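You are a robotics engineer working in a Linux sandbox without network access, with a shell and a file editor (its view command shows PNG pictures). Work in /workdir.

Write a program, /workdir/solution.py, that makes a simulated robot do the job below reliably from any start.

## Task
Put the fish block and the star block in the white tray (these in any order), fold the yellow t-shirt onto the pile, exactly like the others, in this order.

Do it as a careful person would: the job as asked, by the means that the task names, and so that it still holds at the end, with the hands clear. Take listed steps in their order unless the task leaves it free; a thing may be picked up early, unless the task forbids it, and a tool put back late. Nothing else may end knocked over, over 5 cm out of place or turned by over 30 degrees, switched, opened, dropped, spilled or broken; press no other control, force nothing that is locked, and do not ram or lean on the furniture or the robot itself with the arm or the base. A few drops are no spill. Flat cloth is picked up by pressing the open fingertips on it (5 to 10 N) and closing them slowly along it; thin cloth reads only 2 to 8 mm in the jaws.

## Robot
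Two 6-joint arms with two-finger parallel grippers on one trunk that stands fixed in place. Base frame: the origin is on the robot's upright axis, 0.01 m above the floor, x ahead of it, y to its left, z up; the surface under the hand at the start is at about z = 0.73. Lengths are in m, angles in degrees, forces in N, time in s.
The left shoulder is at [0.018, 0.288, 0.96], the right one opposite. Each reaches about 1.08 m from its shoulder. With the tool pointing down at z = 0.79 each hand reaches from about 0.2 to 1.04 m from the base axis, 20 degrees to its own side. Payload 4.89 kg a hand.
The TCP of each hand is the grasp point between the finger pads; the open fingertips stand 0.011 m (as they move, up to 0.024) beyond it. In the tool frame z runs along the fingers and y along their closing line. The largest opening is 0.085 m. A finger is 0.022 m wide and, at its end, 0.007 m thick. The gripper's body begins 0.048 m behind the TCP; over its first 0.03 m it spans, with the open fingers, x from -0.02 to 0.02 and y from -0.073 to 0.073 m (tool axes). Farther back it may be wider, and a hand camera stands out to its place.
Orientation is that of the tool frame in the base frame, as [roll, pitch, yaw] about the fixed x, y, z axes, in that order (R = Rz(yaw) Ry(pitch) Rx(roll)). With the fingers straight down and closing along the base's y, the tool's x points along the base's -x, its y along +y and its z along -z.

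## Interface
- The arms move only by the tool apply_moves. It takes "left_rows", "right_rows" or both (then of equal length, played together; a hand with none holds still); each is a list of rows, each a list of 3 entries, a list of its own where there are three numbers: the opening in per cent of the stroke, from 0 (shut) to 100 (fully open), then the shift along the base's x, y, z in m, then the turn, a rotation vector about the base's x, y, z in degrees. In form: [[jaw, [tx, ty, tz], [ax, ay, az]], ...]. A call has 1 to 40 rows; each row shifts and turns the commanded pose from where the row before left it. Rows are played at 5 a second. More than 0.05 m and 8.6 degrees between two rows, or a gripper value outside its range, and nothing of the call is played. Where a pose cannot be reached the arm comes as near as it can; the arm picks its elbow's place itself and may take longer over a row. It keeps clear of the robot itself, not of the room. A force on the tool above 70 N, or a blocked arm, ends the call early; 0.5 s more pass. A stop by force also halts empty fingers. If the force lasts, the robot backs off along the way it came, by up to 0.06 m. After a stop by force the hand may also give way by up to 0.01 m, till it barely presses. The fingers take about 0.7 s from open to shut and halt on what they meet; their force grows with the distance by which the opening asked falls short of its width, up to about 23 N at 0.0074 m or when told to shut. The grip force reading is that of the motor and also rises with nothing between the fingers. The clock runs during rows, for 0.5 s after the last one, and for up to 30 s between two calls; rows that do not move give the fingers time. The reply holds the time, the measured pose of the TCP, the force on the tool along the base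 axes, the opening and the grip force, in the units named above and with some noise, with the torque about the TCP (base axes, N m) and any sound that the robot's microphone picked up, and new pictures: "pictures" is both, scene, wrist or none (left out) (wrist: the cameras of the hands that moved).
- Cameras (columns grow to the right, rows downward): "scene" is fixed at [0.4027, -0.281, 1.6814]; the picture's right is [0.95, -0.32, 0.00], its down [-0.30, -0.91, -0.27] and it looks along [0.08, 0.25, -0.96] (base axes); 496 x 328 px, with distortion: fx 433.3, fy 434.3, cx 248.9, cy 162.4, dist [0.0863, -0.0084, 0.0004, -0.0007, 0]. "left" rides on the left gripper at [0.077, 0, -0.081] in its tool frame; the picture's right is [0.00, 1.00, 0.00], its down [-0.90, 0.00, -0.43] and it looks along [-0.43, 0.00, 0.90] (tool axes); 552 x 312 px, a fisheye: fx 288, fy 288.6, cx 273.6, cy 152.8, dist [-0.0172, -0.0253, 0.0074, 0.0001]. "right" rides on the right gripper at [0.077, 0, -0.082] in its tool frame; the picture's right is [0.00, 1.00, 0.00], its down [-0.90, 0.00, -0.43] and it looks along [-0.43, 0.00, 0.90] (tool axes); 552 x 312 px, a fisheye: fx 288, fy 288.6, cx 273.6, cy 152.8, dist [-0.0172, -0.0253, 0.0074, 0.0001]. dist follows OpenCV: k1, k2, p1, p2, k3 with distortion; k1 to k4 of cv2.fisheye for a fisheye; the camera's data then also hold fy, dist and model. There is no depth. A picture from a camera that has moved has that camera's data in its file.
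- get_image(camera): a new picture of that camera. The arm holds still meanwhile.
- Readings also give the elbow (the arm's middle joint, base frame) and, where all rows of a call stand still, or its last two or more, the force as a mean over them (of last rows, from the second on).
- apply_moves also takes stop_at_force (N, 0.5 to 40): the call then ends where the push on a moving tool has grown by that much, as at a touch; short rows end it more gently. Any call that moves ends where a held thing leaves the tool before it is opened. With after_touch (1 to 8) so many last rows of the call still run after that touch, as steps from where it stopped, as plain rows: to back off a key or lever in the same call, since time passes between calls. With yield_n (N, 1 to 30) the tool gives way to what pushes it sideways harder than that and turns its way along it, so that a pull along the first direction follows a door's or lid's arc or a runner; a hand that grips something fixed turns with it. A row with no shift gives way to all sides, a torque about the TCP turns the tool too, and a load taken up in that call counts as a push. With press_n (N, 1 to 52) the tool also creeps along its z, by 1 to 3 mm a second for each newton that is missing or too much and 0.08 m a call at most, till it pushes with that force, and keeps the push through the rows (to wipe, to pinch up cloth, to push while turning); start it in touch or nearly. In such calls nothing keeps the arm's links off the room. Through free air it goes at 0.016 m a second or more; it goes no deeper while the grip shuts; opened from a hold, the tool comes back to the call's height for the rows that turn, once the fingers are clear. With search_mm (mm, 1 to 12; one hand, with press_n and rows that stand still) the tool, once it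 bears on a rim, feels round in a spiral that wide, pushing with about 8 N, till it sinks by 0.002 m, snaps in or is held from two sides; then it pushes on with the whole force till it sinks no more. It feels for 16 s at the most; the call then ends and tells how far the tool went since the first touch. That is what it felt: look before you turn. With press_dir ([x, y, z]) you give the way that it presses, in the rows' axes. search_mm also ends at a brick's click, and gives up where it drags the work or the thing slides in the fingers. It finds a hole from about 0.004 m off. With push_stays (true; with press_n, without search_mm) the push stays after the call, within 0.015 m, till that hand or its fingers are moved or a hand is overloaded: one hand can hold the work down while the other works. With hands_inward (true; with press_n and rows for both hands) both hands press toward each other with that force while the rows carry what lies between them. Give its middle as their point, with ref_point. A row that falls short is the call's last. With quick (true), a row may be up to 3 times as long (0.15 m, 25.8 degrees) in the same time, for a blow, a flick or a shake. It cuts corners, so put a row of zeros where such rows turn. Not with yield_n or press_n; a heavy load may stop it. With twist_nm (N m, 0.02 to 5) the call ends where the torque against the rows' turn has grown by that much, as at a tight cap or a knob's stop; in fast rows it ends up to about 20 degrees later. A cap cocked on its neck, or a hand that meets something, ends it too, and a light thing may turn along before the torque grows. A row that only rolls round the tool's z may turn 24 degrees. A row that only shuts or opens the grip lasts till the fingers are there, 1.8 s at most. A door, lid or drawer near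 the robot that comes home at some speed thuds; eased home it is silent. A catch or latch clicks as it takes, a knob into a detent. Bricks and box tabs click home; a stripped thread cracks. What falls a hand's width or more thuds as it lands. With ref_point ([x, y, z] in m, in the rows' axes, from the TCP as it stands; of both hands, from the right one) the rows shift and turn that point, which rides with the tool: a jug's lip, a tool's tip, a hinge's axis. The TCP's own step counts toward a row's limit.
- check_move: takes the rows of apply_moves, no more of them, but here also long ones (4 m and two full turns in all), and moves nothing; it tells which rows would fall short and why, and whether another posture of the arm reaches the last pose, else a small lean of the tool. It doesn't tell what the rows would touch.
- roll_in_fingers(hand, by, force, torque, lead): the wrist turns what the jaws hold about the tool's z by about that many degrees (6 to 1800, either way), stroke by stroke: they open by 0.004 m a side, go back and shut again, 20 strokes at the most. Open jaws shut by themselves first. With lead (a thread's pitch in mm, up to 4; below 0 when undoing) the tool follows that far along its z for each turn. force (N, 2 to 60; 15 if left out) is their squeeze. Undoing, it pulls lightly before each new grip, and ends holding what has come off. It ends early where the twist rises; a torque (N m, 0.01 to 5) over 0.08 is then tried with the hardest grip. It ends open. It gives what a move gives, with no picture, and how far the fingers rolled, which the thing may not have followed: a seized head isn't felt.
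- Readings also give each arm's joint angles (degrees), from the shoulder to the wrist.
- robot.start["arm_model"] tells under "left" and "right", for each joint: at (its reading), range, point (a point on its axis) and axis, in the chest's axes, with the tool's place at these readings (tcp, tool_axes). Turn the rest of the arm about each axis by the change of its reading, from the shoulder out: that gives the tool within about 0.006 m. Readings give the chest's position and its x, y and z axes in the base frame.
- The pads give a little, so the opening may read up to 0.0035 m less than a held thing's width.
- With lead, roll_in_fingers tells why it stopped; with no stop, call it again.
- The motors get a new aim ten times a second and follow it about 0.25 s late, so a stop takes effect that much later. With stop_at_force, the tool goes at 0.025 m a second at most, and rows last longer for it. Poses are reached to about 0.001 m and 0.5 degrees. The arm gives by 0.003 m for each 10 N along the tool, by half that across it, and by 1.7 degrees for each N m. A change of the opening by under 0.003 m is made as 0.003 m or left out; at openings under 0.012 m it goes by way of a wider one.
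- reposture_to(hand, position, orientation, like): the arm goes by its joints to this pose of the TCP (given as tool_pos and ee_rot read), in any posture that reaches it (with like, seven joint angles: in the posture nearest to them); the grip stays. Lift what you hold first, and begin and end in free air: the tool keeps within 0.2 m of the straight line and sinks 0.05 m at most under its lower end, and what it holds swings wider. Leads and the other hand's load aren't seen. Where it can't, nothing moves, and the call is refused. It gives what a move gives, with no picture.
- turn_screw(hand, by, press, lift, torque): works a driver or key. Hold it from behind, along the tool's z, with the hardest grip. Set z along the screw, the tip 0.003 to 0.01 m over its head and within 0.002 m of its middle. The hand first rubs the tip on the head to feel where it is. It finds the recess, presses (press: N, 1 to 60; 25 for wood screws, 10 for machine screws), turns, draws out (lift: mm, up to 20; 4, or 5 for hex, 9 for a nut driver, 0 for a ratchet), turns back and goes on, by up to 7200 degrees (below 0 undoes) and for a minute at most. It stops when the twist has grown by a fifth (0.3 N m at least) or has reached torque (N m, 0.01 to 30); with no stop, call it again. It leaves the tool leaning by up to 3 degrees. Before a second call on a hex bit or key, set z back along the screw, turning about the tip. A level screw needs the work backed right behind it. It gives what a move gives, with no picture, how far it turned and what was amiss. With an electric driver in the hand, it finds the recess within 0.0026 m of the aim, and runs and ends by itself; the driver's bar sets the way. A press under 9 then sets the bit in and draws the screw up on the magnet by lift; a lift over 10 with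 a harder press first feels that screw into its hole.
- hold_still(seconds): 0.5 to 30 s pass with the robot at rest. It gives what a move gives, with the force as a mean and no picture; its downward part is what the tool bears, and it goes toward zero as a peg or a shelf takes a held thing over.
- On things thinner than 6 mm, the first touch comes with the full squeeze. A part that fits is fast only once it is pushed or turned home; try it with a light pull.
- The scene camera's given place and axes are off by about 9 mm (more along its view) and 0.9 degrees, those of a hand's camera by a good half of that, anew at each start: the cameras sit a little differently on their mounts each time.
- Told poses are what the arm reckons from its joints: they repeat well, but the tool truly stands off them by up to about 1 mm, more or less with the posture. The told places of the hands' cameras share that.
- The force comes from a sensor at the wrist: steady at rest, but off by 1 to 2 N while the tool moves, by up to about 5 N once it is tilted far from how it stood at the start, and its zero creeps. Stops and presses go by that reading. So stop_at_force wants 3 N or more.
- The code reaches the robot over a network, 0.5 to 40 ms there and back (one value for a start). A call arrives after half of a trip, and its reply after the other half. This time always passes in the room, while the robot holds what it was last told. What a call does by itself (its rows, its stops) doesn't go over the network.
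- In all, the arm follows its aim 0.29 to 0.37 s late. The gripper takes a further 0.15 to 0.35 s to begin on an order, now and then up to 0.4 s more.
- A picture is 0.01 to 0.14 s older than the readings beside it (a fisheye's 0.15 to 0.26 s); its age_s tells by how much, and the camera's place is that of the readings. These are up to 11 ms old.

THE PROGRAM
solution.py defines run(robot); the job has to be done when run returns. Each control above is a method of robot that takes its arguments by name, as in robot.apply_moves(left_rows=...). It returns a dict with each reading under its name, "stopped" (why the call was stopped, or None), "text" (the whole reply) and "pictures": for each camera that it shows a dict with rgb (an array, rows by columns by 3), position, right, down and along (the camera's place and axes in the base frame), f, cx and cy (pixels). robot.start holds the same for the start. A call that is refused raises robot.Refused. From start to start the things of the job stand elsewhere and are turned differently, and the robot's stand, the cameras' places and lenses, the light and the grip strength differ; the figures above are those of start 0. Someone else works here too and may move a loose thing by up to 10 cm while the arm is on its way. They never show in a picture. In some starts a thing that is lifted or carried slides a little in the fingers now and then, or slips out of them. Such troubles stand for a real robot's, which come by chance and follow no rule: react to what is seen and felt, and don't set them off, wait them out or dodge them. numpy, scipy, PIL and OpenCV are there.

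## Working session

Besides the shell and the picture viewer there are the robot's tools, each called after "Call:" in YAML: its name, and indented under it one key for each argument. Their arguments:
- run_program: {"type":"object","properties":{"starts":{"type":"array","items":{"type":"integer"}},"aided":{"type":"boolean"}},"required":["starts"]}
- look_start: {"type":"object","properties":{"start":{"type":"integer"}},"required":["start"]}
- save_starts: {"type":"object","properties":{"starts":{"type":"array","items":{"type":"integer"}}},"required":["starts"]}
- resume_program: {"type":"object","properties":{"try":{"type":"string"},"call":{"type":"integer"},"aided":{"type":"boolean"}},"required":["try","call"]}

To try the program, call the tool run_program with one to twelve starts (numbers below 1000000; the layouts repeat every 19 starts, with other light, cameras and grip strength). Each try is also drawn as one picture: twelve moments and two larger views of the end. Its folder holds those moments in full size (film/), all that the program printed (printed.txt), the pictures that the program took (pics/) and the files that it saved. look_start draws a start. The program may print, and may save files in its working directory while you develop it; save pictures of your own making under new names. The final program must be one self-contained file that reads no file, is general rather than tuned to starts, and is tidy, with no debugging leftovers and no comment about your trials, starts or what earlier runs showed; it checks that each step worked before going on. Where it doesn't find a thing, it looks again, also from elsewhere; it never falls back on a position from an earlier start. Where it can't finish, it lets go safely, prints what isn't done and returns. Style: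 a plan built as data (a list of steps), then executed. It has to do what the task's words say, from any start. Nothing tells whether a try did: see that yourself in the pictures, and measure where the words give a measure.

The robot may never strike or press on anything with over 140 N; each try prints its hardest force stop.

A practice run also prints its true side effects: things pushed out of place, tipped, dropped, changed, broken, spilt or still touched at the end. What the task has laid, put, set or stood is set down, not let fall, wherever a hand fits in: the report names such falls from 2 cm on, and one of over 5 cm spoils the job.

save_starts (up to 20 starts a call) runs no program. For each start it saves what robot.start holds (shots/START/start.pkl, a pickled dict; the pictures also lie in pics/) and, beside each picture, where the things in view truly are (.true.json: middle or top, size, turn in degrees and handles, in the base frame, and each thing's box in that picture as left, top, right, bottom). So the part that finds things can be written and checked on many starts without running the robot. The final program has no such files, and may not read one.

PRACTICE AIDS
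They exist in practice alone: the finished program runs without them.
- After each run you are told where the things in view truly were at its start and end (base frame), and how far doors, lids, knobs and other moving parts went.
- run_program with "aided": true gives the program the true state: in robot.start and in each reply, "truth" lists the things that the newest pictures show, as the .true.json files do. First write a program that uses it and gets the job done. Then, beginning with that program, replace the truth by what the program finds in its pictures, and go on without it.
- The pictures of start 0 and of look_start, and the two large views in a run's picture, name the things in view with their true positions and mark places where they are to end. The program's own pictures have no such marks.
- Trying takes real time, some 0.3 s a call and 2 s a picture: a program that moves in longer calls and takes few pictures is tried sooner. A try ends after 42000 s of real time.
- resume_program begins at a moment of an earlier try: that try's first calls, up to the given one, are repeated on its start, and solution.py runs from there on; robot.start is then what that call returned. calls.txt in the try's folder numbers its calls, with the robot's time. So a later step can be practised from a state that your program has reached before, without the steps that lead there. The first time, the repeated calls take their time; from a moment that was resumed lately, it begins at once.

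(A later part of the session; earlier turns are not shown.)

View /workdir/view/end046.png

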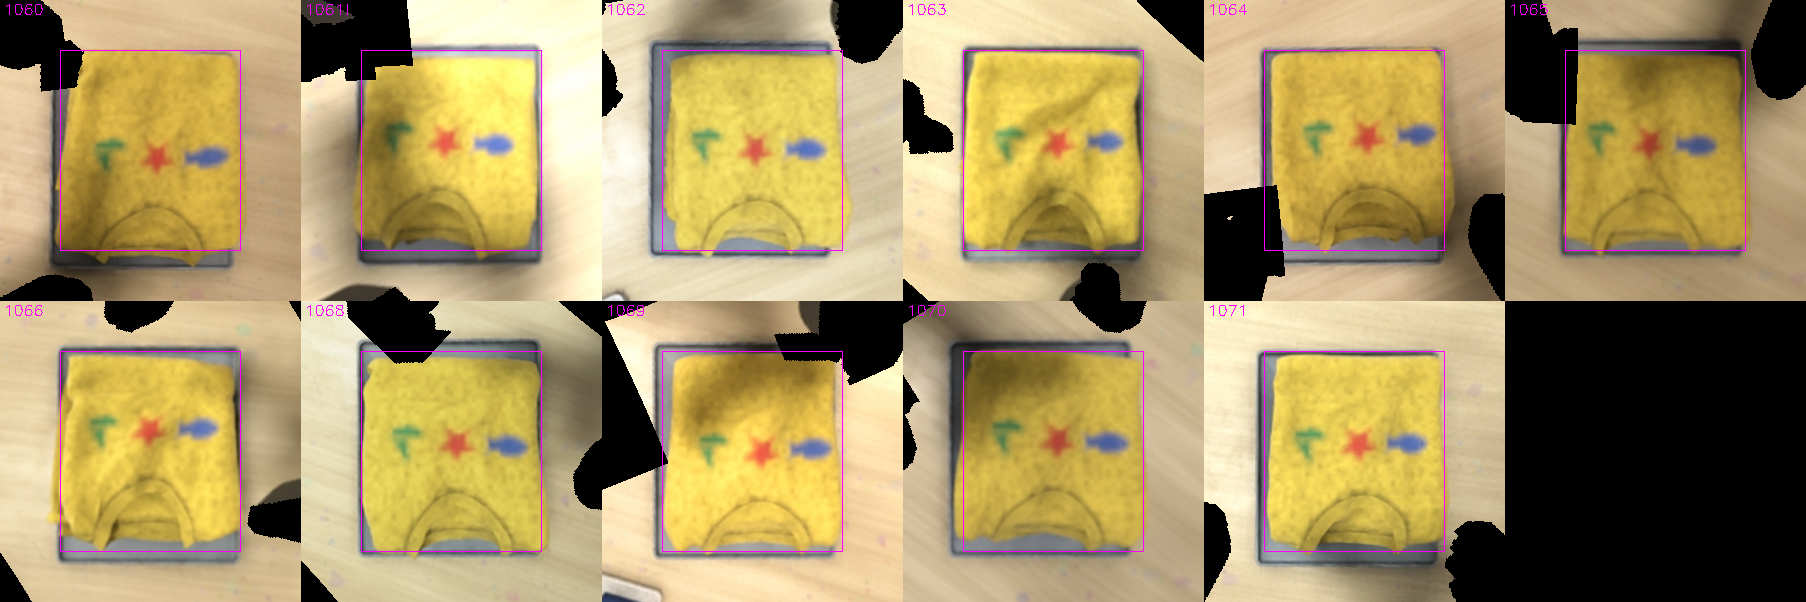

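View /workdir/runs/046_start1068/film.png

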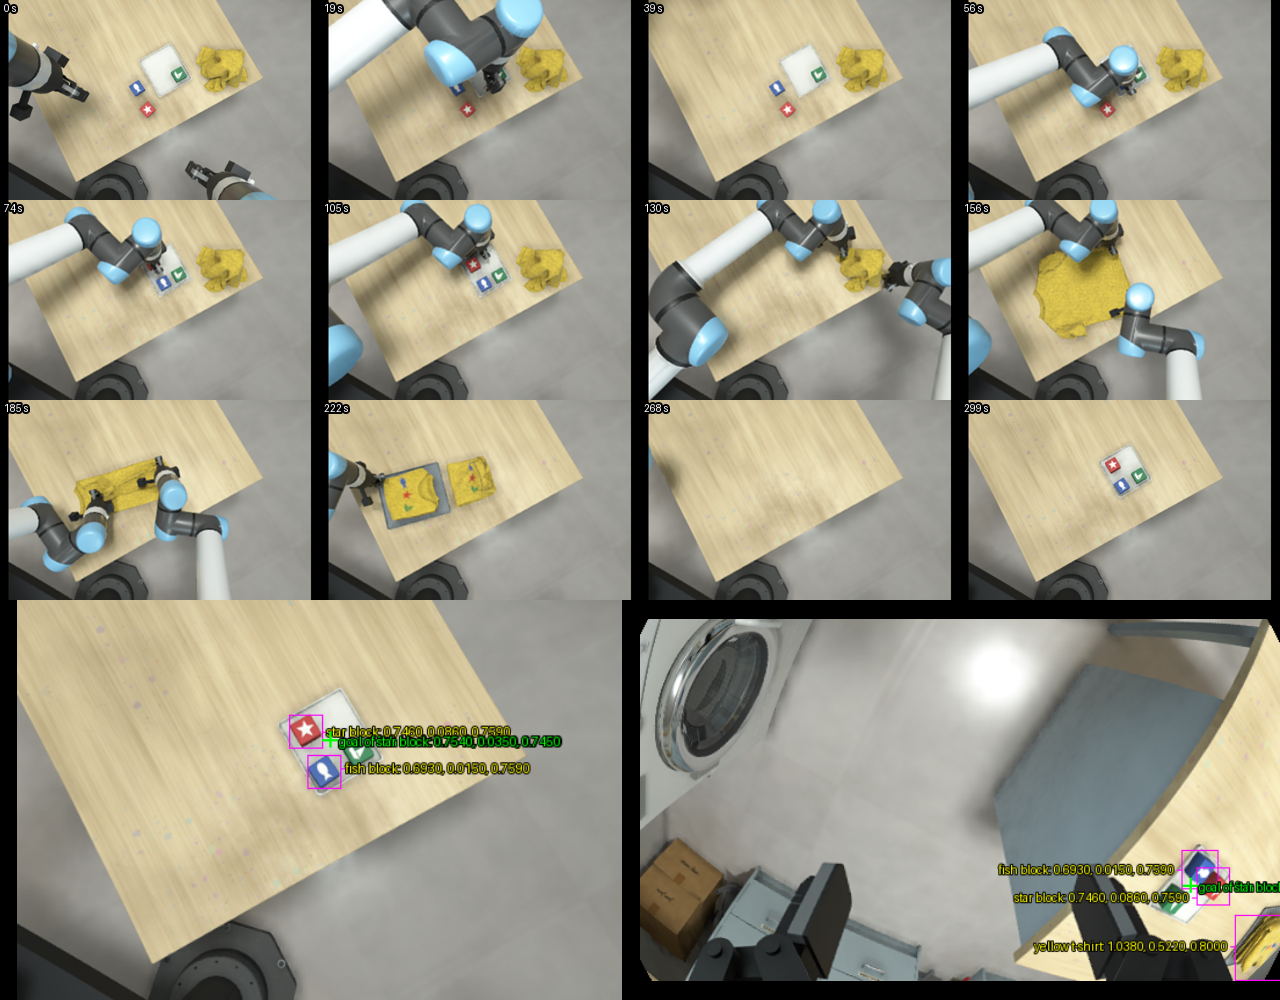

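```bash
cd /workdir; cat src/d_job.py
```

```text
# ---------------------------------------------------------------- the job

ANY_TWIST = np.arange(-150.0, 151.0, 30.0)
CALIBRATION_VIEWS = ((0.26, -10, -70), (0.4, -6, 0), (0.24, -10, 70), (0.33, -14, 140))
TRIES = 4


class Job:
    """What is known of the table and the things on it, and the skills that work on them."""

    def __init__(self, robot):
        self.robot = robot
        self.arms = Arms(robot)
        self.mounts = {hand: np.zeros(6) for hand in HANDS}
        self.casts = {hand: np.zeros(2) for hand in HANDS}
        self.glare = {hand: 0.0 for hand in HANDS}
        self.z = 0.74
        self.table = self.white = self.stock = self.work = self.cloth = self.pile = None
        self.heap_place = self.pile_place = None
        self.blocks = {}

    def out_of_way(self, hand, places):
        """A pose for the other hand that leaves these places to this one."""
        out = np.clip((INWARD[hand] * np.array(places)[:, 1]).max() + 0.42, 0.4, 0.95)
        return {OTHER[hand]: self.arms.rest_pose(OTHER[hand], self.z + 0.2, out)}

    # ------------------------------------------------------------ looking

    def snap(self, hand):
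        return View(self.robot.get_image(camera=hand)["pictures"][hand], self.mounts[hand], self.casts[hand])

    def look(self, place, height, aims, hand, twists):
        """Views of a place from above, with the other hand out of the way."""
        views = []
        for stand in viewing_poses(hand, self.arms.now[hand], np.r_[place, self.z], height, aims, twists)[1]:
            try:
                self.arms.go({hand: stand, **self.out_of_way(hand, [place, stand[XY]])}, self.z + 0.12, wait=2)
            except NoWay:
                return []
            views.append(self.snap(hand))
        return views

    def seek(self, what, finder, place, height, aims=(-10.0,), pale=False):
        """What the finder makes of views of a place; where it finds nothing, of other and higher ones.

        pale: the thing is lost in glare, so the less dazzled camera is preferred.
        """
        def cost(hand):
            return (viewing_poses(hand, self.arms.now[hand], np.r_[place, self.z], height, aims, ANY_TWIST)[0]
                    + pale * 6 * max(0.0, self.glare[hand] - 0.15))

        best, other = sorted(HANDS, key=cost)
        for hand, higher, twists in ((best, 0.0, ANY_TWIST), (best, 0.06, (60.0, 90.0)),
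                                     (other, 0.03, ANY_TWIST), (best, 0.12, (-60.0, -90.0))):
            views = self.look(place, height + higher, aims, hand, twists)
            found = finder(views) if views else None
            if found is not None:
                return found
        raise Trouble(f"{what} is not to be found")

    def overview(self, out=0.33):
        """Views of the whole table, which also tell each camera's colour cast."""
        pictures = {hand: [] for hand in HANDS}
        for x, tilt in ((0.5, -22.0), (0.62, 6.0), (0.74, 32.0)):
            self.arms.go({hand: pose((x, -out * INWARD[hand]), self.z + 0.55, (tilt, 0.0), jaw=100.0)
                          for hand in HANDS}, self.z + 0.15, wait=2)
            for hand in HANDS:
                pictures[hand].append(self.snap(hand).picture)
        self.casts = {hand: colour_cast(pictures[hand]) for hand in HANDS}
        return [View(picture, self.mounts[hand], self.casts[hand]) for hand in HANDS for picture in pictures[hand]]

    def see_white_tray(self):
        """Find the white tray and the blocks in and round it; gives the names of those that are seen."""
        def finder(views):
            frame = find_tray(views, self.table, self.white.frame.origin, WHITE_TRAY, 0.12)
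            return frame and (frame, {name: find_block(views, self.table, name, frame.origin) for name in self.blocks})

        frame, blocks = self.seek("the white tray", finder, self.white.frame.origin, 0.3, pale=True)
        self.white.frame = Frame(frame.origin, self.white.frame.angle + wrap(frame.angle - self.white.frame.angle, 180))
        seen = {name: block for name, block in blocks.items() if block}
        self.blocks.update(seen)
        self.white.grips = free_grips(self.white.frame, self.blocks.values())
        return list(seen)

    def see_block(self, name):
        for _ in range(2):
            near = self.blocks[name].origin
            try:
                self.blocks[name] = self.seek("it", lambda views: find_block(views, self.table, name, near), near, 0.24)
                return self.blocks[name]
            except Trouble:
                self.blocks[name] = find_block(self.overview(), self.table, name) or self.blocks[name]
        raise Trouble(f"the {name} block is not to be found")

    def see_pile(self, near):
        return self.seek("the pile", lambda views: find_pile(views, self.table, near), near, 0.36, (0.0, -20.0))

    def see_stock_tray(self):
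        last = self.stock.frame
        frame = self.seek("the pile's tray", lambda views: find_tray(views, self.table, last.origin, STOCK_TRAY, 0.1),
                          last.origin, 0.36, (0.0, -20.0))
        self.stock.frame = Frame(frame.origin, last.angle + wrap(frame.angle - last.angle, 180.0))

    def see_shirt(self, near, up, height, aims=(-10.0,)):
        return self.seek("the shirt", lambda views: find_cloth(views, near, self.z + up), near, height, aims)

    def see_flat(self, up, guides=(0.5, 0.5)):
        points = self.see_shirt(self.work.at([0.18, 0.0]), up, 0.46, (2.0, -22.0))
        self.cloth = Cloth(points, self.work.angle, guides)
        return self.cloth

    def see_packet(self, near):
        self.cloth = Cloth(self.see_shirt(near, 0.012, 0.38), self.cloth.frame.angle)
        return self.cloth

    # ------------------------------------------------------------ getting to know the table

    def survey(self):
        views = []
        for out in (0.33, 0.18, 0.5):
            views += self.overview(out)
            self.table = Table(views, self.z)
            self.blocks = {name: find_block(views, self.table, name) for name in BLOCK_COLOURS}
            shirts = find_yellow_things(views, self.table)
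            if shirts and all(self.blocks.values()):
                self.pile_place, self.heap_place = shirts
                return
        raise Trouble("the blocks and the shirts are not all to be seen")

    def feel_table(self):
        places = self.table.patch.points[::4, ::4].reshape(-1, 2)
        things = np.array([self.pile_place, self.heap_place] + [block.origin for block in self.blocks.values()])
        room = np.minimum(length(places[:, None] - things).min(-1) - 0.2, self.table.margin(places) - 0.04)
        spot = places[(np.minimum(room, 0.05) - 0.1 * abs(arm_distances(places).min(-1) - 0.55)
                       - (places[:, 0] < 0.35)).argmax()]
        hand = HANDS[arm_distances(spot).argmin()]
        self.arms.go({hand: pose(spot, self.z + 0.04, yaw=bearing(spot - ARM_AXIS[hand][XY]))}, self.z + 0.1, 0.15)
        if self.arms.move([self.arms.here([hand], -0.08)], speed=0.02, stop_at_force=4):
            raise Trouble("the table is not to be felt")
        self.arms.move([{**self.arms.here([hand]), "rows": 6}], press_n=3)
        self.z = self.table.z = self.arms.now[hand][Z]

    def calibrate_cameras(self):
        for _ in range(3):
            places = {name: block.origin for name, block in self.blocks.items()}
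            middle = np.mean(list(places.values()), 0)
            views = {hand: [view for height, aim, twist in CALIBRATION_VIEWS
                            for view in self.look(middle, height, [aim], hand, [twist * INWARD[hand]])]
                     for hand in HANDS}
            mounts, worst = calibrate(views, places, self.z)
            self.blocks = {name: find_block(views["right"], self.table, name, place) or self.blocks[name]
                           for name, place in places.items()}
            if worst < 4:
                self.mounts = mounts
                self.glare = {hand: np.mean([view.brightness > 254 for view in views[hand]]) for hand in HANDS}
                return
        raise Trouble("the cameras' views do not agree")

    def note_trays(self):
        try:
            frame, _ = self.see_pile(self.pile_place)
        except Trouble:
            self.pile_place, self.heap_place = self.heap_place, self.pile_place
            frame, _ = self.see_pile(self.pile_place)
        self.stock = Tray(STOCK_TRAY, frame, frame, STOCK_GRIPS)
        near = self.blocks["boat"].origin
        frame = self.seek("the white tray", lambda views: find_tray(views, self.table, near, WHITE_TRAY, 0.1),
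                          near, 0.36, pale=True)
        self.white = Tray(WHITE_TRAY, frame, frame, [])

    # ------------------------------------------------------------ blocks and trays

    def is_stowed(self, name, slack=0.02):
        """Whether the block lies inside the rim, and near a corner so that it leaves room."""
        block, tray = self.blocks[name], self.white.frame
        return (tray.outside(WHITE_TRAY, block.at(rectangle(BLOCK_SIDE))).max() < -0.001
                and length(tray.at(SLOTS) - block.origin).min() < slack)

    def stow(self, name):
        for _ in range(2 * TRIES):
            if name in self.see_white_tray() and self.is_stowed(name):
                return
            block = self.see_block(name)
            others = [other for other in self.blocks.values() if other is not block]
            (hand, track), = stowing(block, self.white.frame, others, self.z).items()
            if self.grasp(hand, track, 78.0, BLOCK_SIDE):
                if self.arms.move(stations({hand: track[1:3]}), speed=0.15):
                    self.arms.move([{hand: track[3]}], stop_at_force=5)
                self.blocks[name] = Frame(self.arms.now[hand][XY], self.white.frame.angle)
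                self.arms.let_go([hand], 66.0, 0.07)
        raise Trouble(f"the {name} block does not stay in the fingers or the tray")

    def grasp(self, hand, track, wide, thickness, aside=None):
        """Feel down round something this thick and shut the fingers; where that fails, draw back.

        aside: the fingers come down that far off and slide in, nudging back what hangs over the place.
        """
        arms, stand = self.arms, track[0]
        way = [altered(stand, 0.042), stand]
        if aside is not None:
            outside = stand + pose(aside, 0.0)
            way = [altered(outside, 0.042), altered(outside, 0.01), altered(stand, 0.01), stand]
        way = altered(way, jaw=wide)
        try:
            arms.go({hand: way[0], **self.out_of_way(hand, track)}, self.z + 0.11, 0.15)
        except NoWay:
            return False
        arms.move(stations({hand: way[1:]}), stop_at_force=5)
        if arms.now[hand][Z] < stand[Z] + 0.003:
            arms.move([{hand: stand}, {"rows": 4}])
            if -0.004 < arms.width(hand) - thickness < 0.005 and arms.width(hand) > 0.0015:
                return True
        arms.let_go([hand], wide, 0.07)
        return False

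    def slide(self, tray, see, goal, obstacles, tolerance):
        """Slide a tray to the goal by its rim; see() finds it anew; tolerance: in place and in angle."""
        missed = []
        for _ in range(2 * TRIES):
            see()
            off = length(tray.frame.origin - goal.origin), abs(wrap(tray.frame.angle - goal.angle))
            if np.less(off, tolerance).all():
                return
            (hand, track), = dragging(self.table, tray, goal, obstacles, missed).items()
            aside = 0.035 * unit(track[0, XY] - tray.frame.origin) if missed else None
            if self.grasp(hand, track, 21.0, 0.0045, aside):
                self.arms.move(stations({hand: track[1:]}), speed=0.14, spin=30.0)
                end = self.arms.now[hand]
                moved = Frame(end[XY], tray.frame.angle + end[YAW] - track[0, YAW])
                tray.frame = Frame(moved.at(-tray.frame.local(track[0, XY])), moved.angle)
                self.arms.let_go([hand], 17.0, 0.08)
            else:
                missed.append(track[0, XY])
        raise Trouble("a tray does not go where it should")

    def make_room(self):
        points = self.see_shirt(self.heap_place, 0.01, 0.42)
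        self.heap_place, heap = points.mean(0), hull(points)
        self.work, place = arrangement(self.table, self.white, self.stock, heap, reachable_cuffs(find_cuffs(points)))
        self.slide(self.white, self.see_white_tray, place, np.r_[heap, self.stock.outline()], (0.015, 10))

    def fetch_pile(self):
        dock = Frame(self.cloth.frame.at([-DOCK_BEHIND_CREASE, 0.0]), self.cloth.frame.angle)
        obstacles = np.r_[hull(self.cloth.points), self.white.outline()]
        self.slide(self.stock, self.see_stock_tray, dock, obstacles, (0.012, 4))

    def slide_home(self, tray, see, other):
        if tray and other and tray.frame is not tray.home:
            obstacles = other.outline() if self.cloth is None else np.r_[other.outline(), hull(self.cloth.points)]
            self.slide(tray, see, tray.home, obstacles, (0.02, 12))

    def return_pile(self):
        self.slide_home(self.stock, self.see_stock_tray, self.white)

    def return_white_tray(self):
        self.slide_home(self.white, self.see_white_tray, self.stock)

    # ------------------------------------------------------------ the shirt

    def handle_cloth(self, stroke):
        """Pinch the cloth, lead it along the stroke and let go; tells whether it stayed in the fingers."""
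        arms, tracks = self.arms, stroke.assigned(self.z)[1]
        if tracks is None:
            raise Trouble("the hands cannot get at the shirt")
        ready = {hand: altered(track[0], 0.005, stroke.jaw) for hand, track in tracks.items()}
        arms.go({**self.out_of_way(*next(iter(tracks.items()))), **ready}, self.z + 0.11, 0.12)
        arms.pinch(tracks)
        held = all(arms.width(hand) > 0.0012 for hand in tracks)
        if held:
            arms.follow(stations(tracks)[1:], stroke.speed)
        arms.let_go(tracks, 35.0, 0.05)
        return held

    def spread(self):
        points = self.see_shirt(self.heap_place, 0.01, 0.42)
        cuffs = find_cuffs(points)
        for _ in range(2 * TRIES):
            places, directions = reachable_cuffs(cuffs), bearing(cuffs - points.mean(0))
            far = length(places - cuffs).argmax()
            if length(places - cuffs)[far] > 0:
                if not self.handle_cloth(drawing_out(cuffs[far], places[far], self.z)):
                    places = cuffs
            elif self.handle_cloth(spreading(cuffs, self.work, self.z)):
                cloth = self.see_flat(0.004)
                if cloth.shows_hem():
                    return
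                points, cuffs = cloth.points, find_cuffs(cloth.points)
                continue
            points = self.see_shirt(places.mean(0), 0.01, 0.42, (2.0, -22.0))
            cuffs = find_cuffs(points, directions - directions[far] + bearing(places[far] - points.mean(0)))
        raise Trouble("the shirt does not open by its sleeves")

    def flatten(self):
        for _ in range(TRIES):
            corners = [self.cloth.far_corner(side) - [0.012, side * 0.012] for side in (1, -1)]
            self.handle_cloth(shaking_out(self.cloth.frame.at(corners), self.work, self.z))
            if self.see_flat(0.004).is_flat() and self.cloth.shows_sleeves():
                return
        if not self.cloth.is_flat():
            raise Trouble("the shirt does not come flat")

    def fold_side(self, first):
        """Fold about the middle of collar and body; the second side makes up for half of what the first missed."""
        side = near_side(self.work) * (1 if first else -1)
        folded = (1.0, 0.0) if near_side(self.work) > 0 else (0.0, 1.0)
        for jaw in (36.0, 44.0, 52.0, 60.0):
            near, far = [side * self.cloth.body_edge(each) for each in (side, -side)]
            middle = (near + far) / 2 if first else near - SHIRT_WIDTH / 2
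            neck = side * self.cloth.neck(side * middle)
            creases = np.array([0.6 * neck + 0.4 * middle, middle]) + FOLDED_WIDTH / 2
            if not first:
                creases = (creases + far + FOLDED_WIDTH) / 2
            held = self.handle_cloth(side_fold(self.cloth, side, creases, self.z, jaw))
            cloth = self.see_flat(0.006, folded if first == held else (0.5, 0.5))
            if held and abs(cloth.body_edge(1) - cloth.body_edge(-1) - (creases[1] - far)) < 0.028:
                return
        raise Trouble("a side of the shirt does not fold in")

    def fold_across(self):
        for inset in (0.027, 0.03, 0.033, 0.036):
            if self.handle_cloth(cross_fold(self.cloth, self.z, inset)):
                if self.see_packet(self.cloth.frame.at([0.29, 0.0])).length < PILE[0] + 0.03:
                    return
            self.see_flat(0.006)
        raise Trouble("the shirt does not fold across")

    def stack(self):
        _, self.pile = self.see_pile(self.stock.frame.origin)
        for _ in range(TRIES):
            if self.handle_cloth(carrying(self.cloth, self.pile, self.z)):
                self.cloth = None
                return
            self.see_packet(self.cloth.points.mean(0))
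        raise Trouble("the folded shirt does not stay in the fingers")

    def check_stack(self):
        def finder(views):
            points, to_collar = find_cloth(views, middle, z), print_direction(views, middle, z)
            return None if points is None or to_collar is None else (self.pile.local(points), to_collar)

        middle, z = self.pile.origin, self.z + PILE_HEIGHT + 0.01
        outline, to_collar = self.seek("the front of the shirt", finder, middle, 0.4, (0.0, -20.0))
        edges = np.array([-outline.min(0), outline.max(0)]) - PILE / 2
        if max(abs(edges).max(), abs(edges.sum(0)).max()) > 0.025 or abs(wrap(to_collar - self.pile.angle)) > 20:
            raise Trouble("the shirt does not lie like the others")

    def check_blocks(self, *names):
        seen = self.see_white_tray()
        for name in names:
            if name not in seen or not self.is_stowed(name, np.inf):
                self.stow(name)

    def clear_hands(self):
        self.arms.go({hand: altered(self.arms.rest_pose(hand, self.z + 0.3, 0.42), jaw=100.0) for hand in HANDS},
                     self.z + 0.15)


# ---------------------------------------------------------------- the plan

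@dataclass
class Step:
    what: str
    skill: object
    arguments: tuple = ()
    always: bool = False


PLAN = [
    Step("look over the table", Job.survey),
    Step("feel the table's height", Job.feel_table),
    Step("calibrate the hand cameras", Job.calibrate_cameras),
    Step("note where the trays stand", Job.note_trays),
    Step("put the fish block in the white tray", Job.stow, ("fish",)),
    Step("put the star block in the white tray", Job.stow, ("star",)),
    Step("make room for folding", Job.make_room),
    Step("spread the shirt", Job.spread),
    Step("lay the shirt flat", Job.flatten),
    Step("fold the first side in", Job.fold_side, (True,)),
    Step("fold the second side in", Job.fold_side, (False,)),
    Step("fold the shirt across", Job.fold_across),
    Step("slide the pile near", Job.fetch_pile),
    Step("lay the shirt on the pile", Job.stack),
    Step("check that the shirt lies like the others", Job.check_stack),
    Step("slide the pile back", Job.return_pile, always=True),
    Step("slide the white tray back", Job.return_white_tray, always=True),
    Step("check that the blocks are still in the tray", Job.check_blocks, ("fish", "star")),
    Step("take the hands away", Job.clear_hands, always=True),
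]


def run(robot):
    job, going = Job(robot), True
    for step in PLAN:
        if not (going or step.always):
            print(f"Not done: {step.what}.")
            continue
        try:
            step.skill(job, *step.arguments)
        except (Trouble, robot.Refused) as trouble:
            print(f"Not done: {step.what}: {trouble}.")
            going = False
```

```bash
cd /workdir; ls runs/046_start1061/pics/*.png | tail -12; ls runs/046_start1063/pics/*.png | tail -10; cat mo.py; tail -32 runs/046_start1067/calls.txt | cut -c1-160
```

```text
runs/046_start1061/pics/153_right.png
runs/046_start1061/pics/160_right.png
runs/046_start1061/pics/162_right.png
runs/046_start1061/pics/165_right.png
runs/046_start1061/pics/167_right.png
runs/046_start1061/pics/175_right.png
runs/046_start1061/pics/177_right.png
runs/046_start1061/pics/179_right.png
runs/046_start1061/pics/181_right.png
runs/046_start1061/pics/184_left.png
runs/046_start1061/pics/192_right.png
runs/046_start1061/pics/194_right.png
runs/046_start1063/pics/152_right.png
runs/046_start1063/pics/160_right.png
runs/046_start1063/pics/162_right.png
runs/046_start1063/pics/164_right.png
runs/046_start1063/pics/166_right.png
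runs/046_start1063/pics/174_right.png
runs/046_start1063/pics/176_right.png
runs/046_start1063/pics/178_left.png
runs/046_start1063/pics/186_right.png
runs/046_start1063/pics/188_right.png
import sys,cv2,numpy as np,glob
# mo.py cols scale files...
cols=int(sys.argv[1]); sc=float(sys.argv[2]); fs=sys.argv[3:]
ims=[cv2.resize(cv2.imread(f),None,fx=sc,fy=sc,interpolation=cv2.INTER_CUBIC if sc>1 else cv2.INTER_AREA) for f in fs]
H=max(i.shape[0] for i in ims);W=max(i.shape[1] for i in ims)
o=np.zeros((H*((len(ims)+cols-1)//cols),W*cols,3),np.uint8)
for k,(i,f) in enumerate(zip(ims,fs)):
    cv2.putText(i,f.split('/')[-1][:-4],(3,14),0,.45,(255,0,255),1)
    o[k//cols*H:k//cols*H+i.shape[0],k%cols*W:k%cols*W+i.shape[1]]=i
cv2.imwrite('/workdir/view/z.png',o)
39 48.8 s apply_moves
40 51.1 s apply_moves
41 52.7 s apply_moves
42 54.5 s apply_moves
43 56.4 s apply_moves
44 58.2 s apply_moves
45 60.1 s apply_moves
46 60.1 s get_image
47 61.9 s apply_moves
48 61.9 s get_image
49 63.9 s apply_moves
50 63.9 s get_image
51 66.5 s apply_moves
52 68.4 s apply_moves
53 70.3 s apply_moves
54 72.1 s apply_moves
55 72.2 s get_image
56 74.1 s apply_moves
57 74.2 s get_image
58 76.1 s apply_moves
59 78.4 s apply_moves
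60 80.1 s apply_moves
61 81.9 s apply_moves
62 83.8 s apply_moves
63 85.6 s apply_moves
64 87.4 s apply_moves
65 87.5 s get_image
66 89.5 s apply_moves
67 89.5 s get_image
68 91.4 s apply_moves
69 91.4 s get_image
70 93.5 s apply_moves
```

```bash
cd /workdir; a=runs/046_start1061/pics; b=runs/046_start1063/pics; python mo.py 3 1.1 $a/175_right.png $a/179_right.png $a/181_right.png $b/160_right.png $b/174_right.png $b/176_right.png runs/046_start1067/pics/0{50,57,65}_*.png
```

```text
[ WARN:0@0.065] global loadsave.cpp:275 findDecoder imread_('runs/046_start1067/pics/050_*.png'): can't open/read file: check file path/integrity
Traceback (most recent call last):
  File "/workdir/mo.py", line 4, in <module>
    ims=[cv2.resize(cv2.imread(f),None,fx=sc,fy=sc,interpolation=cv2.INTER_CUBIC if sc>1 else cv2.INTER_AREA) for f in fs]
         ~~~~~~~~~~^^^^^^^^^^^^^^^^^^^^^^^^^^^^^^^^^^^^^^^^^^^^^^^^^^^^^^^^^^^^^^^^^^^^^^^^^^^^^^^^^^^^^^^^^^
cv2.error: OpenCV(4.12.0) /io/opencv/modules/imgproc/src/resize.cpp:4208: error: (-215:Assertion failed) !ssize.empty() in function 'resize'
```

View /workdir/view/z.png

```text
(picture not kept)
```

```bash
cd /workdir; a=runs/046_start1061/pics; b=runs/046_start1063/pics; python mo.py 3 1.1 $a/175_right.png $a/179_right.png $a/181_right.png $b/160_right.png $b/174_right.png $b/176_right.png $(ls runs/046_start1067/pics/*.png | tail -6) && echo ok
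```

```text
ok
```

View /workdir/view/z.png

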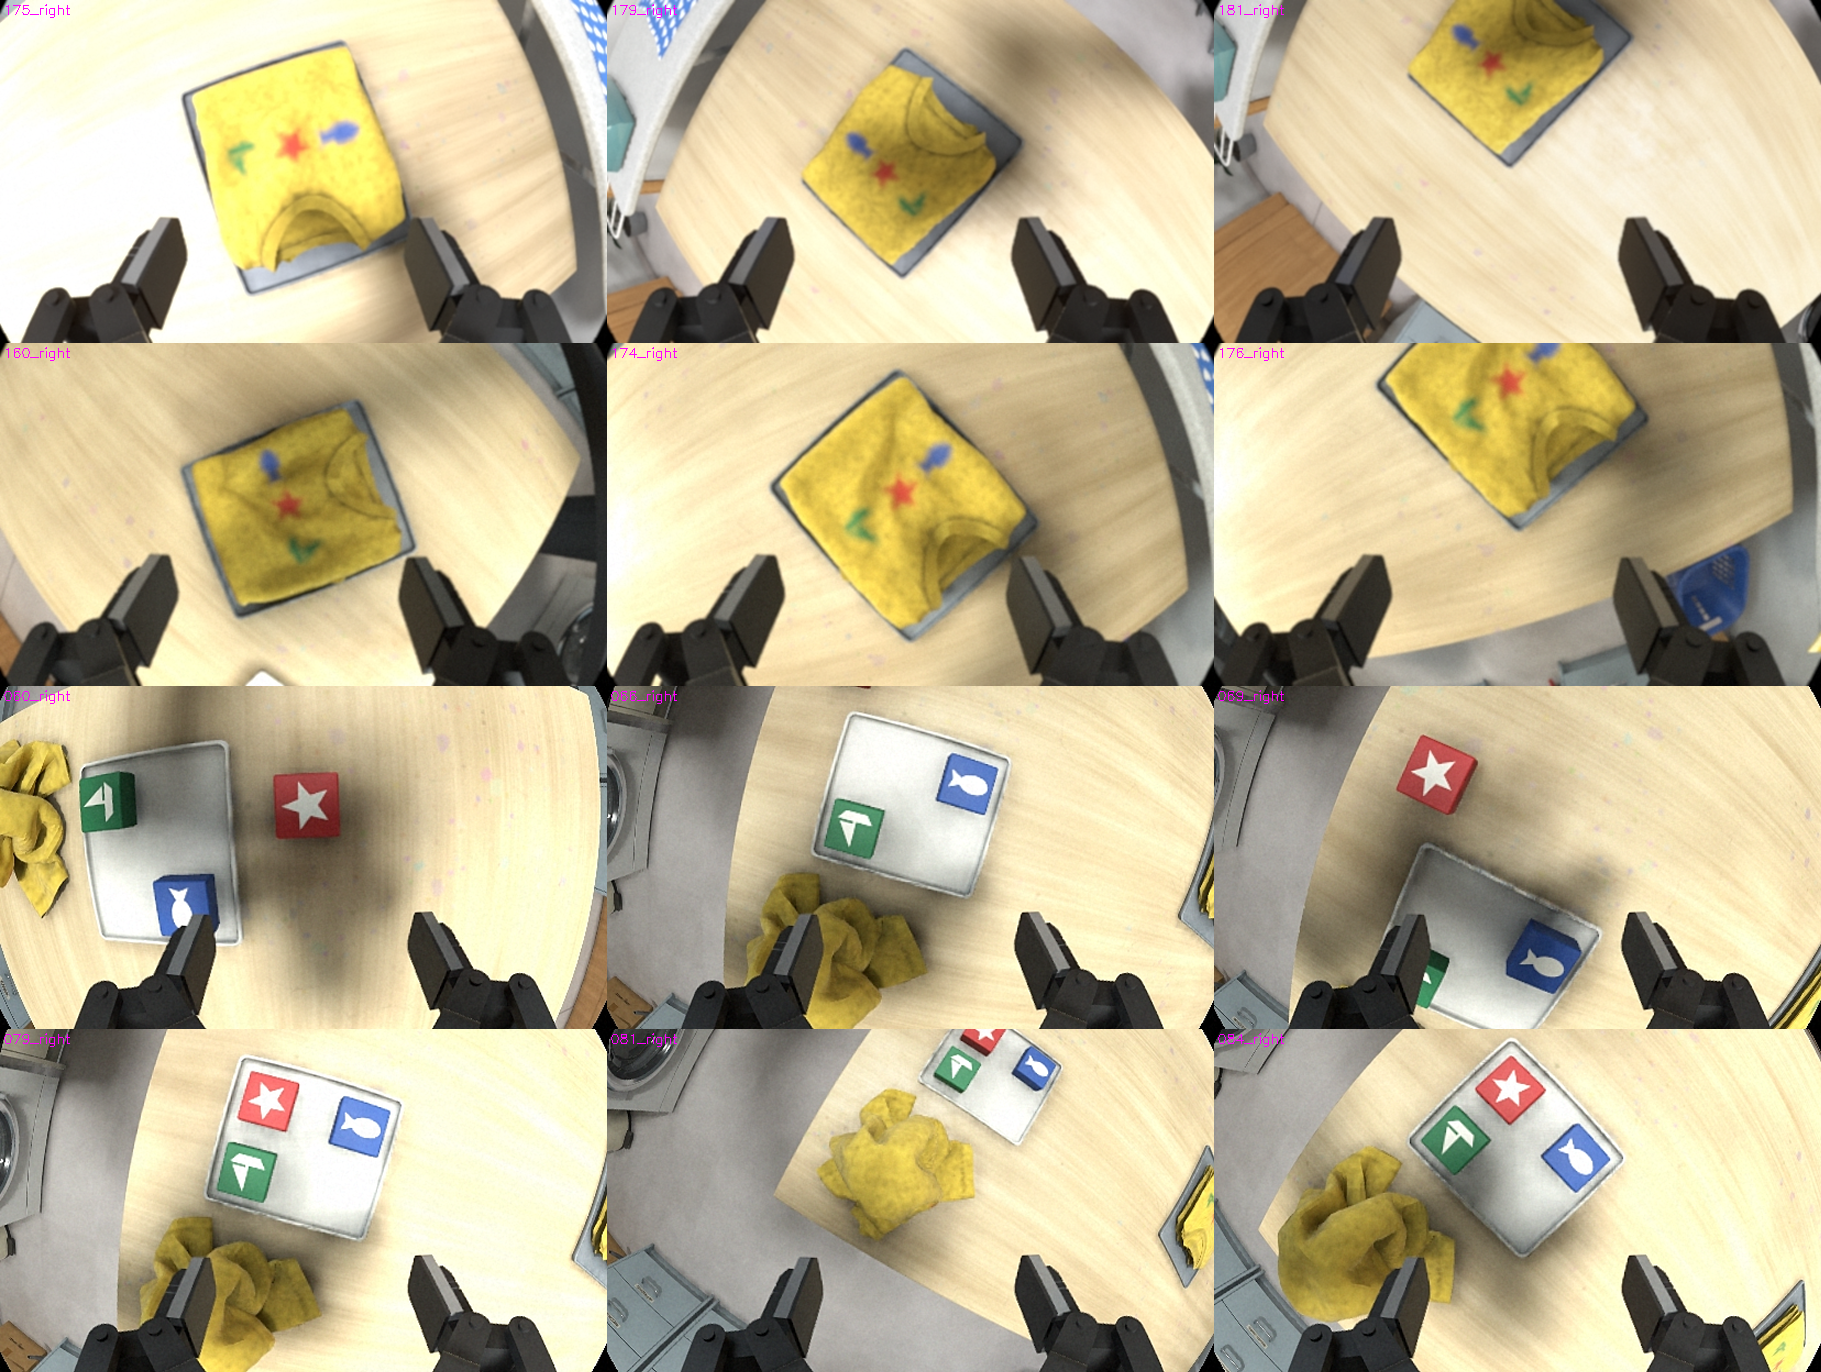

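Call:
run_program:
  starts: [1072,1073,1074,1075,1076,1077,1078,1079,1080,1081,1082,1083]

```text
start 1072: the program ran to its end; ended at 292 s after 159 calls; force stops 0; side effects: none; picture: runs/047_start1072/film.png
truly, at the start (base frame, m): fish block middle [0.613, 0.036, 0.751], turned -143.0 degrees; white tray top [0.646, -0.094, 0.741], turned -142.0 degrees; star block middle [0.548, -0.012, 0.751], turned -134.0 degrees; yellow t-shirt middle [0.74, -0.287, 0.771], its own corners (two of the hem, then the upper outer ends) [[0.651, -0.236, 0.74], [0.71, -0.307, 0.739], [0.732, -0.386, 0.741], [0.788, -0.198, 0.738]], the middle of its top edge [0.833, -0.33, 0.748], 23% lying open; boat block middle [0.632, -0.149, 0.755], turned -142.0 degrees; print block tray middle [0.646, -0.094, 0.743], turned -142.0 degrees
truly, at the end (base frame, m): fish block middle [0.659, -0.041, 0.755], turned -142.0 degrees; white tray top [0.645, -0.093, 0.741], turned -142.0 degrees; star block middle [0.591, -0.095, 0.755], turned -142.0 degrees; yellow t-shirt middle [0.997, 0.351, 0.796], its own corners (two of the hem, then the upper outer ends) [[1.07, 0.32, 0.803], [1.031, 0.28, 0.796], [0.959, 0.339, 0.791], [1.024, 0.361, 0.797]], the middle of its top edge [1.062, 0.28, 0.788], 27% lying open; boat block middle [0.632, -0.149, 0.755], turned -142.0 degrees

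start 1073: the program ran to its end; ended at 304 s after 167 calls; force stops 0; side effects: none; picture: runs/047_start1073/film.png
truly, at the start (base frame, m): fish block middle [0.667, 0.152, 0.756], turned -147.0 degrees; white tray top [0.775, 0.058, 0.746], turned -142.0 degrees; star block middle [0.601, 0.109, 0.756], turned -144.0 degrees; yellow t-shirt middle [0.863, -0.157, 0.776], its own corners (two of the hem, then the upper outer ends) [[0.773, -0.109, 0.745], [0.834, -0.178, 0.744], [0.858, -0.257, 0.746], [0.909, -0.067, 0.743]], the middle of its top edge [0.958, -0.198, 0.753], 23% lying open; print block tray middle [0.775, 0.058, 0.748], turned -142.0 degrees
truly, at the end (base frame, m): fish block middle [0.788, 0.109, 0.76], turned -142.0 degrees; white tray top [0.775, 0.057, 0.746], turned -142.0 degrees; star block middle [0.719, 0.056, 0.76], turned -142.0 degrees; yellow t-shirt middle [1.107, 0.469, 0.799], its own corners (two of the hem, then the upper outer ends) [[1.187, 0.47, 0.796], [1.16, 0.418, 0.797], [1.123, 0.424, 0.795], [1.141, 0.475, 0.792]], the middle of its top edge [1.197, 0.428, 0.788], 28% lying open

start 1074: the program ran to its end; ended at 83 s after 63 calls; force stops 0; side effects: none; picture: runs/047_start1074/film.png
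truly, at the start (base frame, m): fish block middle [0.774, 0.356, 0.758], turned -150.0 degrees; white tray top [0.779, 0.219, 0.749], turned -175.0 degrees; star block middle [0.679, 0.333, 0.758], turned -179.0 degrees; yellow t-shirt middle [0.689, 0.004, 0.778], its own corners (two of the hem, then the upper outer ends) [[0.661, 0.102, 0.748], [0.654, 0.01, 0.746], [0.614, -0.062, 0.749], [0.786, 0.034, 0.746]], the middle of its top edge [0.725, -0.093, 0.755], 23% lying open; boat block middle [0.736, 0.18, 0.762], turned -175.0 degrees; print block tray middle [0.779, 0.219, 0.75], turned -175.0 degrees
truly, at the end (base frame, m): fish block middle [0.818, 0.254, 0.762], turned -176.0 degrees; white tray top [0.779, 0.219, 0.749], turned -175.0 degrees; star block middle [0.733, 0.249, 0.762], turned -176.0 degrees; yellow t-shirt middle [0.689, 0.004, 0.778], its own corners (two of the hem, then the upper outer ends) [[0.661, 0.102, 0.748], [0.654, 0.01, 0.746], [0.614, -0.062, 0.749], [0.786, 0.034, 0.746]], the middle of its top edge [0.725, -0.093, 0.755], 23% lying open
Not done: make room for folding: the pile is beyond the reach of both hands.
Not done: spread the shirt.
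Not done: lay the shirt flat.
Not done: fold the first side in.
Not done: fold the second side in.
Not done: fold the shirt across.
Not done: slide the pile near.
Not done: lay the shirt on the pile.
Not done: check that the shirt lies like the others.
Not done: check that the blocks are still in the tray.

start 1075: the program ran to its end; ended at 296 s after 159 calls; force stops 0; side effects: none; picture: runs/047_start1075/film.png
truly, at the start (base frame, m): fish block middle [0.788, -0.106, 0.747], turned 131.0 degrees; white tray top [0.652, -0.163, 0.737], turned 126.0 degrees; star block middle [0.737, -0.024, 0.747], turned 113.0 degrees; yellow t-shirt middle [0.513, -0.298, 0.767], its own corners (two of the hem, then the upper outer ends) [[0.579, -0.22, 0.736], [0.498, -0.265, 0.735], [0.416, -0.272, 0.737], [0.591, -0.362, 0.734]], the middle of its top edge [0.453, -0.382, 0.744], 23% lying open; boat block middle [0.597, -0.147, 0.751], turned 126.0 degrees; print block tray middle [0.652, -0.163, 0.739], turned 126.0 degrees
truly, at the end (base frame, m): fish block middle [0.702, -0.178, 0.751], turned 126.0 degrees; white tray top [0.65, -0.162, 0.737], turned 126.0 degrees; star block middle [0.652, -0.109, 0.751], turned 126.0 degrees; yellow t-shirt middle [0.977, -0.696, 0.791], its own corners (two of the hem, then the upper outer ends) [[0.912, -0.72, 0.799], [0.904, -0.672, 0.793], [0.953, -0.664, 0.787], [0.96, -0.722, 0.79]], the middle of its top edge [0.883, -0.698, 0.779], 28% lying open; boat block middle [0.595, -0.146, 0.751], turned 126.0 degrees; print block tray middle [0.65, -0.162, 0.739], turned 126.0 degrees

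start 1076: the program ran to its end; ended at 306 s after 159 calls; force stops 0; side effects: none; picture: runs/047_start1076/film.png
truly, at the start (base frame, m): fish block middle [0.6, 0.067, 0.762], turned -141.0 degrees; white tray top [0.649, -0.052, 0.752], turned -138.0 degrees; star block middle [0.514, 0.017, 0.762], turned -158.0 degrees; yellow t-shirt middle [0.711, -0.27, 0.782], its own corners (two of the hem, then the upper outer ends) [[0.62, -0.225, 0.751], [0.683, -0.292, 0.749], [0.71, -0.37, 0.752], [0.755, -0.179, 0.749]], the middle of its top edge [0.807, -0.308, 0.759], 23% lying open; boat block middle [0.638, -0.108, 0.766], turned -138.0 degrees; print block tray middle [0.649, -0.052, 0.753], turned -138.0 degrees
truly, at the end (base frame, m): fish block middle [0.66, 0.0, 0.766], turned -140.0 degrees; white tray top [0.649, -0.054, 0.752], turned -139.0 degrees; star block middle [0.596, -0.057, 0.766], turned -140.0 degrees; yellow t-shirt middle [1.06, 0.334, 0.807], its own corners (two of the hem, then the upper outer ends) [[1.123, 0.302, 0.813], [1.076, 0.25, 0.806], [1.046, 0.275, 0.807], [1.106, 0.333, 0.802]], the middle of its top edge [1.121, 0.26, 0.796], 28% lying open

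start 1077: the program ran to its end; ended at 295 s after 159 calls; force stops 0; side effects: none; picture: runs/047_start1077/film.png
truly, at the start (base frame, m): fish block middle [0.683, 0.067, 0.746], turned 159.0 degrees; white tray top [0.563, -0.002, 0.736], turned 134.0 degrees; star block middle [0.607, 0.141, 0.746], turned 145.0 degrees; yellow t-shirt middle [0.42, -0.143, 0.766], its own corners (two of the hem, then the upper outer ends) [[0.462, -0.05, 0.735], [0.397, -0.116, 0.733], [0.32, -0.145, 0.736], [0.513, -0.183, 0.733]], the middle of its top edge [0.386, -0.241, 0.743], 23% lying open; print block tray middle [0.563, -0.002, 0.737], turned 134.0 degrees; boat block middle [0.506, 0.006, 0.75], turned 134.0 degrees
truly, at the end (base frame, m): fish block middle [0.613, -0.01, 0.75], turned 133.0 degrees; white tray top [0.562, -0.001, 0.736], turned 133.0 degrees; star block middle [0.555, 0.052, 0.75], turned 134.0 degrees; yellow t-shirt middle [0.993, -0.422, 0.79], its own corners (two of the hem, then the upper outer ends) [[0.947, -0.49, 0.793], [0.902, -0.436, 0.791], [0.942, -0.393, 0.791], [0.984, -0.452, 0.782]], the middle of its top edge [0.914, -0.469, 0.783], 28% lying open

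start 1078: the program ran to its end; ended at 285 s after 159 calls; force stops 0; side effects: none; picture: runs/047_start1078/film.png
truly, at the start (base frame, m): fish block middle [0.768, -0.018, 0.756], turned 139.0 degrees; white tray top [0.653, -0.089, 0.746], turned 130.0 degrees; star block middle [0.729, 0.045, 0.756], turned 136.0 degrees; yellow t-shirt middle [0.492, -0.224, 0.776], its own corners (two of the hem, then the upper outer ends) [[0.546, -0.138, 0.745], [0.473, -0.194, 0.743], [0.393, -0.213, 0.746], [0.579, -0.276, 0.743]], the middle of its top edge [0.445, -0.316, 0.753], 23% lying open; boat block middle [0.597, -0.077, 0.76], turned 130.0 degrees; print block tray middle [0.653, -0.089, 0.747], turned 130.0 degrees
truly, at the end (base frame, m): fish block middle [0.703, -0.103, 0.76], turned 128.0 degrees; white tray top [0.651, -0.09, 0.746], turned 129.0 degrees; star block middle [0.65, -0.034, 0.76], turned 128.0 degrees; yellow t-shirt middle [1.018, -0.512, 0.8], its own corners (two of the hem, then the upper outer ends) [[0.973, -0.571, 0.796], [0.947, -0.53, 0.793], [0.982, -0.493, 0.801], [0.996, -0.561, 0.795]], the middle of its top edge [0.928, -0.553, 0.788], 28% lying open

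start 1079: the program ran to its end; ended at 292 s after 157 calls; force stops 0; side effects: none; picture: runs/047_start1079/film.png
truly, at the start (base frame, m): fish block middle [0.443, 0.259, 0.749], turned 180.0 degrees; white tray top [0.415, 0.126, 0.739], turned -173.0 degrees; star block middle [0.34, 0.256, 0.749], turned -175.0 degrees; yellow t-shirt middle [0.387, -0.091, 0.769], its own corners (two of the hem, then the upper outer ends) [[0.358, 0.007, 0.738], [0.352, -0.085, 0.736], [0.314, -0.158, 0.739], [0.484, -0.059, 0.736]], the middle of its top edge [0.426, -0.186, 0.745], 23% lying open; print block tray middle [0.415, 0.126, 0.74], turned -173.0 degrees; boat block middle [0.374, 0.086, 0.753], turned -173.0 degrees
truly, at the end (base frame, m): fish block middle [0.452, 0.163, 0.753], turned -175.0 degrees; white tray top [0.413, 0.126, 0.739], turned -174.0 degrees; star block middle [0.367, 0.154, 0.753], turned -175.0 degrees; yellow t-shirt middle [1.041, 0.193, 0.792], its own corners (two of the hem, then the upper outer ends) [[1.1, 0.142, 0.8], [1.043, 0.117, 0.791], [1.01, 0.155, 0.788], [1.074, 0.185, 0.784]], the middle of its top edge [1.067, 0.1, 0.781], 29% lying open; print block tray middle [0.413, 0.126, 0.74], turned -174.0 degrees; boat block middle [0.371, 0.087, 0.753], turned -174.0 degrees

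start 1080: the program ran to its end; ended at 298 s after 159 calls; force stops 0; side effects: none; picture: runs/047_start1080/film.png
truly, at the start (base frame, m): fish block middle [0.701, -0.001, 0.746], turned 117.0 degrees; white tray top [0.586, -0.071, 0.736], turned 132.0 degrees; star block middle [0.649, 0.058, 0.746], turned 140.0 degrees; yellow t-shirt middle [0.452, -0.237, 0.766], its own corners (two of the hem, then the upper outer ends) [[0.5, -0.148, 0.735], [0.431, -0.209, 0.734], [0.352, -0.232, 0.736], [0.542, -0.284, 0.733]], the middle of its top edge [0.411, -0.332, 0.743], 23% lying open; boat block middle [0.53, -0.061, 0.75], turned 132.0 degrees; print block tray middle [0.586, -0.071, 0.738], turned 132.0 degrees
truly, at the end (base frame, m): fish block middle [0.638, -0.081, 0.75], turned 132.0 degrees; white tray top [0.586, -0.07, 0.736], turned 132.0 degrees; star block middle [0.58, -0.015, 0.75], turned 132.0 degrees; yellow t-shirt middle [1.016, -0.519, 0.79], its own corners (two of the hem, then the upper outer ends) [[0.976, -0.591, 0.783], [0.947, -0.546, 0.792], [0.96, -0.509, 0.786], [1.032, -0.552, 0.79]], the middle of its top edge [0.943, -0.586, 0.778], 29% lying open

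start 1081: the program ran to its end; ended at 298 s after 159 calls; force stops 0; side effects: none; picture: runs/047_start1081/film.png
truly, at the start (base frame, m): fish block middle [0.677, 0.146, 0.753], turned -145.0 degrees; white tray top [0.73, 0.015, 0.743], turned -136.0 degrees; star block middle [0.582, 0.076, 0.753], turned -149.0 degrees; yellow t-shirt middle [0.85, -0.146, 0.773], its own corners (two of the hem, then the upper outer ends) [[0.767, -0.087, 0.742], [0.82, -0.164, 0.74], [0.834, -0.244, 0.743], [0.907, -0.062, 0.74]], the middle of its top edge [0.94, -0.198, 0.75], 23% lying open; boat block middle [0.722, -0.042, 0.757], turned -136.0 degrees; print block tray middle [0.73, 0.015, 0.744], turned -136.0 degrees
truly, at the end (base frame, m): fish block middle [0.739, 0.067, 0.757], turned -136.0 degrees; white tray top [0.731, 0.014, 0.743], turned -136.0 degrees; star block middle [0.676, 0.008, 0.757], turned -136.0 degrees; yellow t-shirt middle [1.104, 0.423, 0.797], its own corners (two of the hem, then the upper outer ends) [[1.166, 0.367, 0.799], [1.1, 0.335, 0.799], [1.088, 0.425, 0.789], [1.142, 0.418, 0.796]], the middle of its top edge [1.133, 0.331, 0.792], 28% lying open

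start 1082: the program ran to its end; ended at 294 s after 159 calls; force stops 0; side effects: none; picture: runs/047_start1082/film.png
truly, at the start (base frame, m): fish block middle [0.699, -0.028, 0.749], turned 143.0 degrees; white tray top [0.571, -0.067, 0.739], turned 133.0 degrees; star block middle [0.634, 0.042, 0.749], turned 135.0 degrees; yellow t-shirt middle [0.447, -0.243, 0.769], its own corners (two of the hem, then the upper outer ends) [[0.495, -0.153, 0.738], [0.426, -0.214, 0.736], [0.348, -0.239, 0.739], [0.538, -0.288, 0.736]], the middle of its top edge [0.408, -0.338, 0.746], 23% lying open; boat block middle [0.515, -0.058, 0.753], turned 133.0 degrees; print block tray middle [0.571, -0.067, 0.74], turned 133.0 degrees
truly, at the end (base frame, m): fish block middle [0.627, -0.076, 0.753], turned 133.0 degrees; white tray top [0.572, -0.066, 0.739], turned 133.0 degrees; star block middle [0.576, -0.003, 0.753], turned 132.0 degrees; yellow t-shirt middle [0.97, -0.544, 0.794], its own corners (two of the hem, then the upper outer ends) [[0.969, -0.639, 0.797], [0.896, -0.577, 0.792], [0.933, -0.517, 0.791], [0.984, -0.559, 0.788]], the middle of its top edge [0.934, -0.633, 0.784], 26% lying open

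start 1083: the program ran to its end; ended at 289 s after 159 calls; force stops 0; side effects: none; picture: runs/047_start1083/film.png
truly, at the start (base frame, m): fish block middle [0.74, -0.066, 0.76], turned 130.0 degrees; white tray top [0.607, -0.126, 0.75], turned 135.0 degrees; star block middle [0.65, 0.019, 0.76], turned 164.0 degrees; yellow t-shirt middle [0.457, -0.282, 0.78], its own corners (two of the hem, then the upper outer ends) [[0.508, -0.193, 0.749], [0.437, -0.253, 0.747], [0.357, -0.274, 0.75], [0.546, -0.331, 0.747]], the middle of its top edge [0.413, -0.375, 0.757], 23% lying open; boat block middle [0.551, -0.119, 0.764], turned 135.0 degrees; print block tray middle [0.607, -0.126, 0.752], turned 135.0 degrees
truly, at the end (base frame, m): fish block middle [0.663, -0.125, 0.764], turned 137.0 degrees; white tray top [0.608, -0.12, 0.75], turned 137.0 degrees; star block middle [0.601, -0.067, 0.764], turned 137.0 degrees; yellow t-shirt middle [1.035, -0.509, 0.803], its own corners (two of the hem, then the upper outer ends) [[0.971, -0.571, 0.802], [0.956, -0.504, 0.803], [1.033, -0.478, 0.796], [1.015, -0.515, 0.801]], the middle of its top edge [0.944, -0.55, 0.792], 29% lying open; boat block middle [0.552, -0.115, 0.764], turned 137.0 degrees
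```

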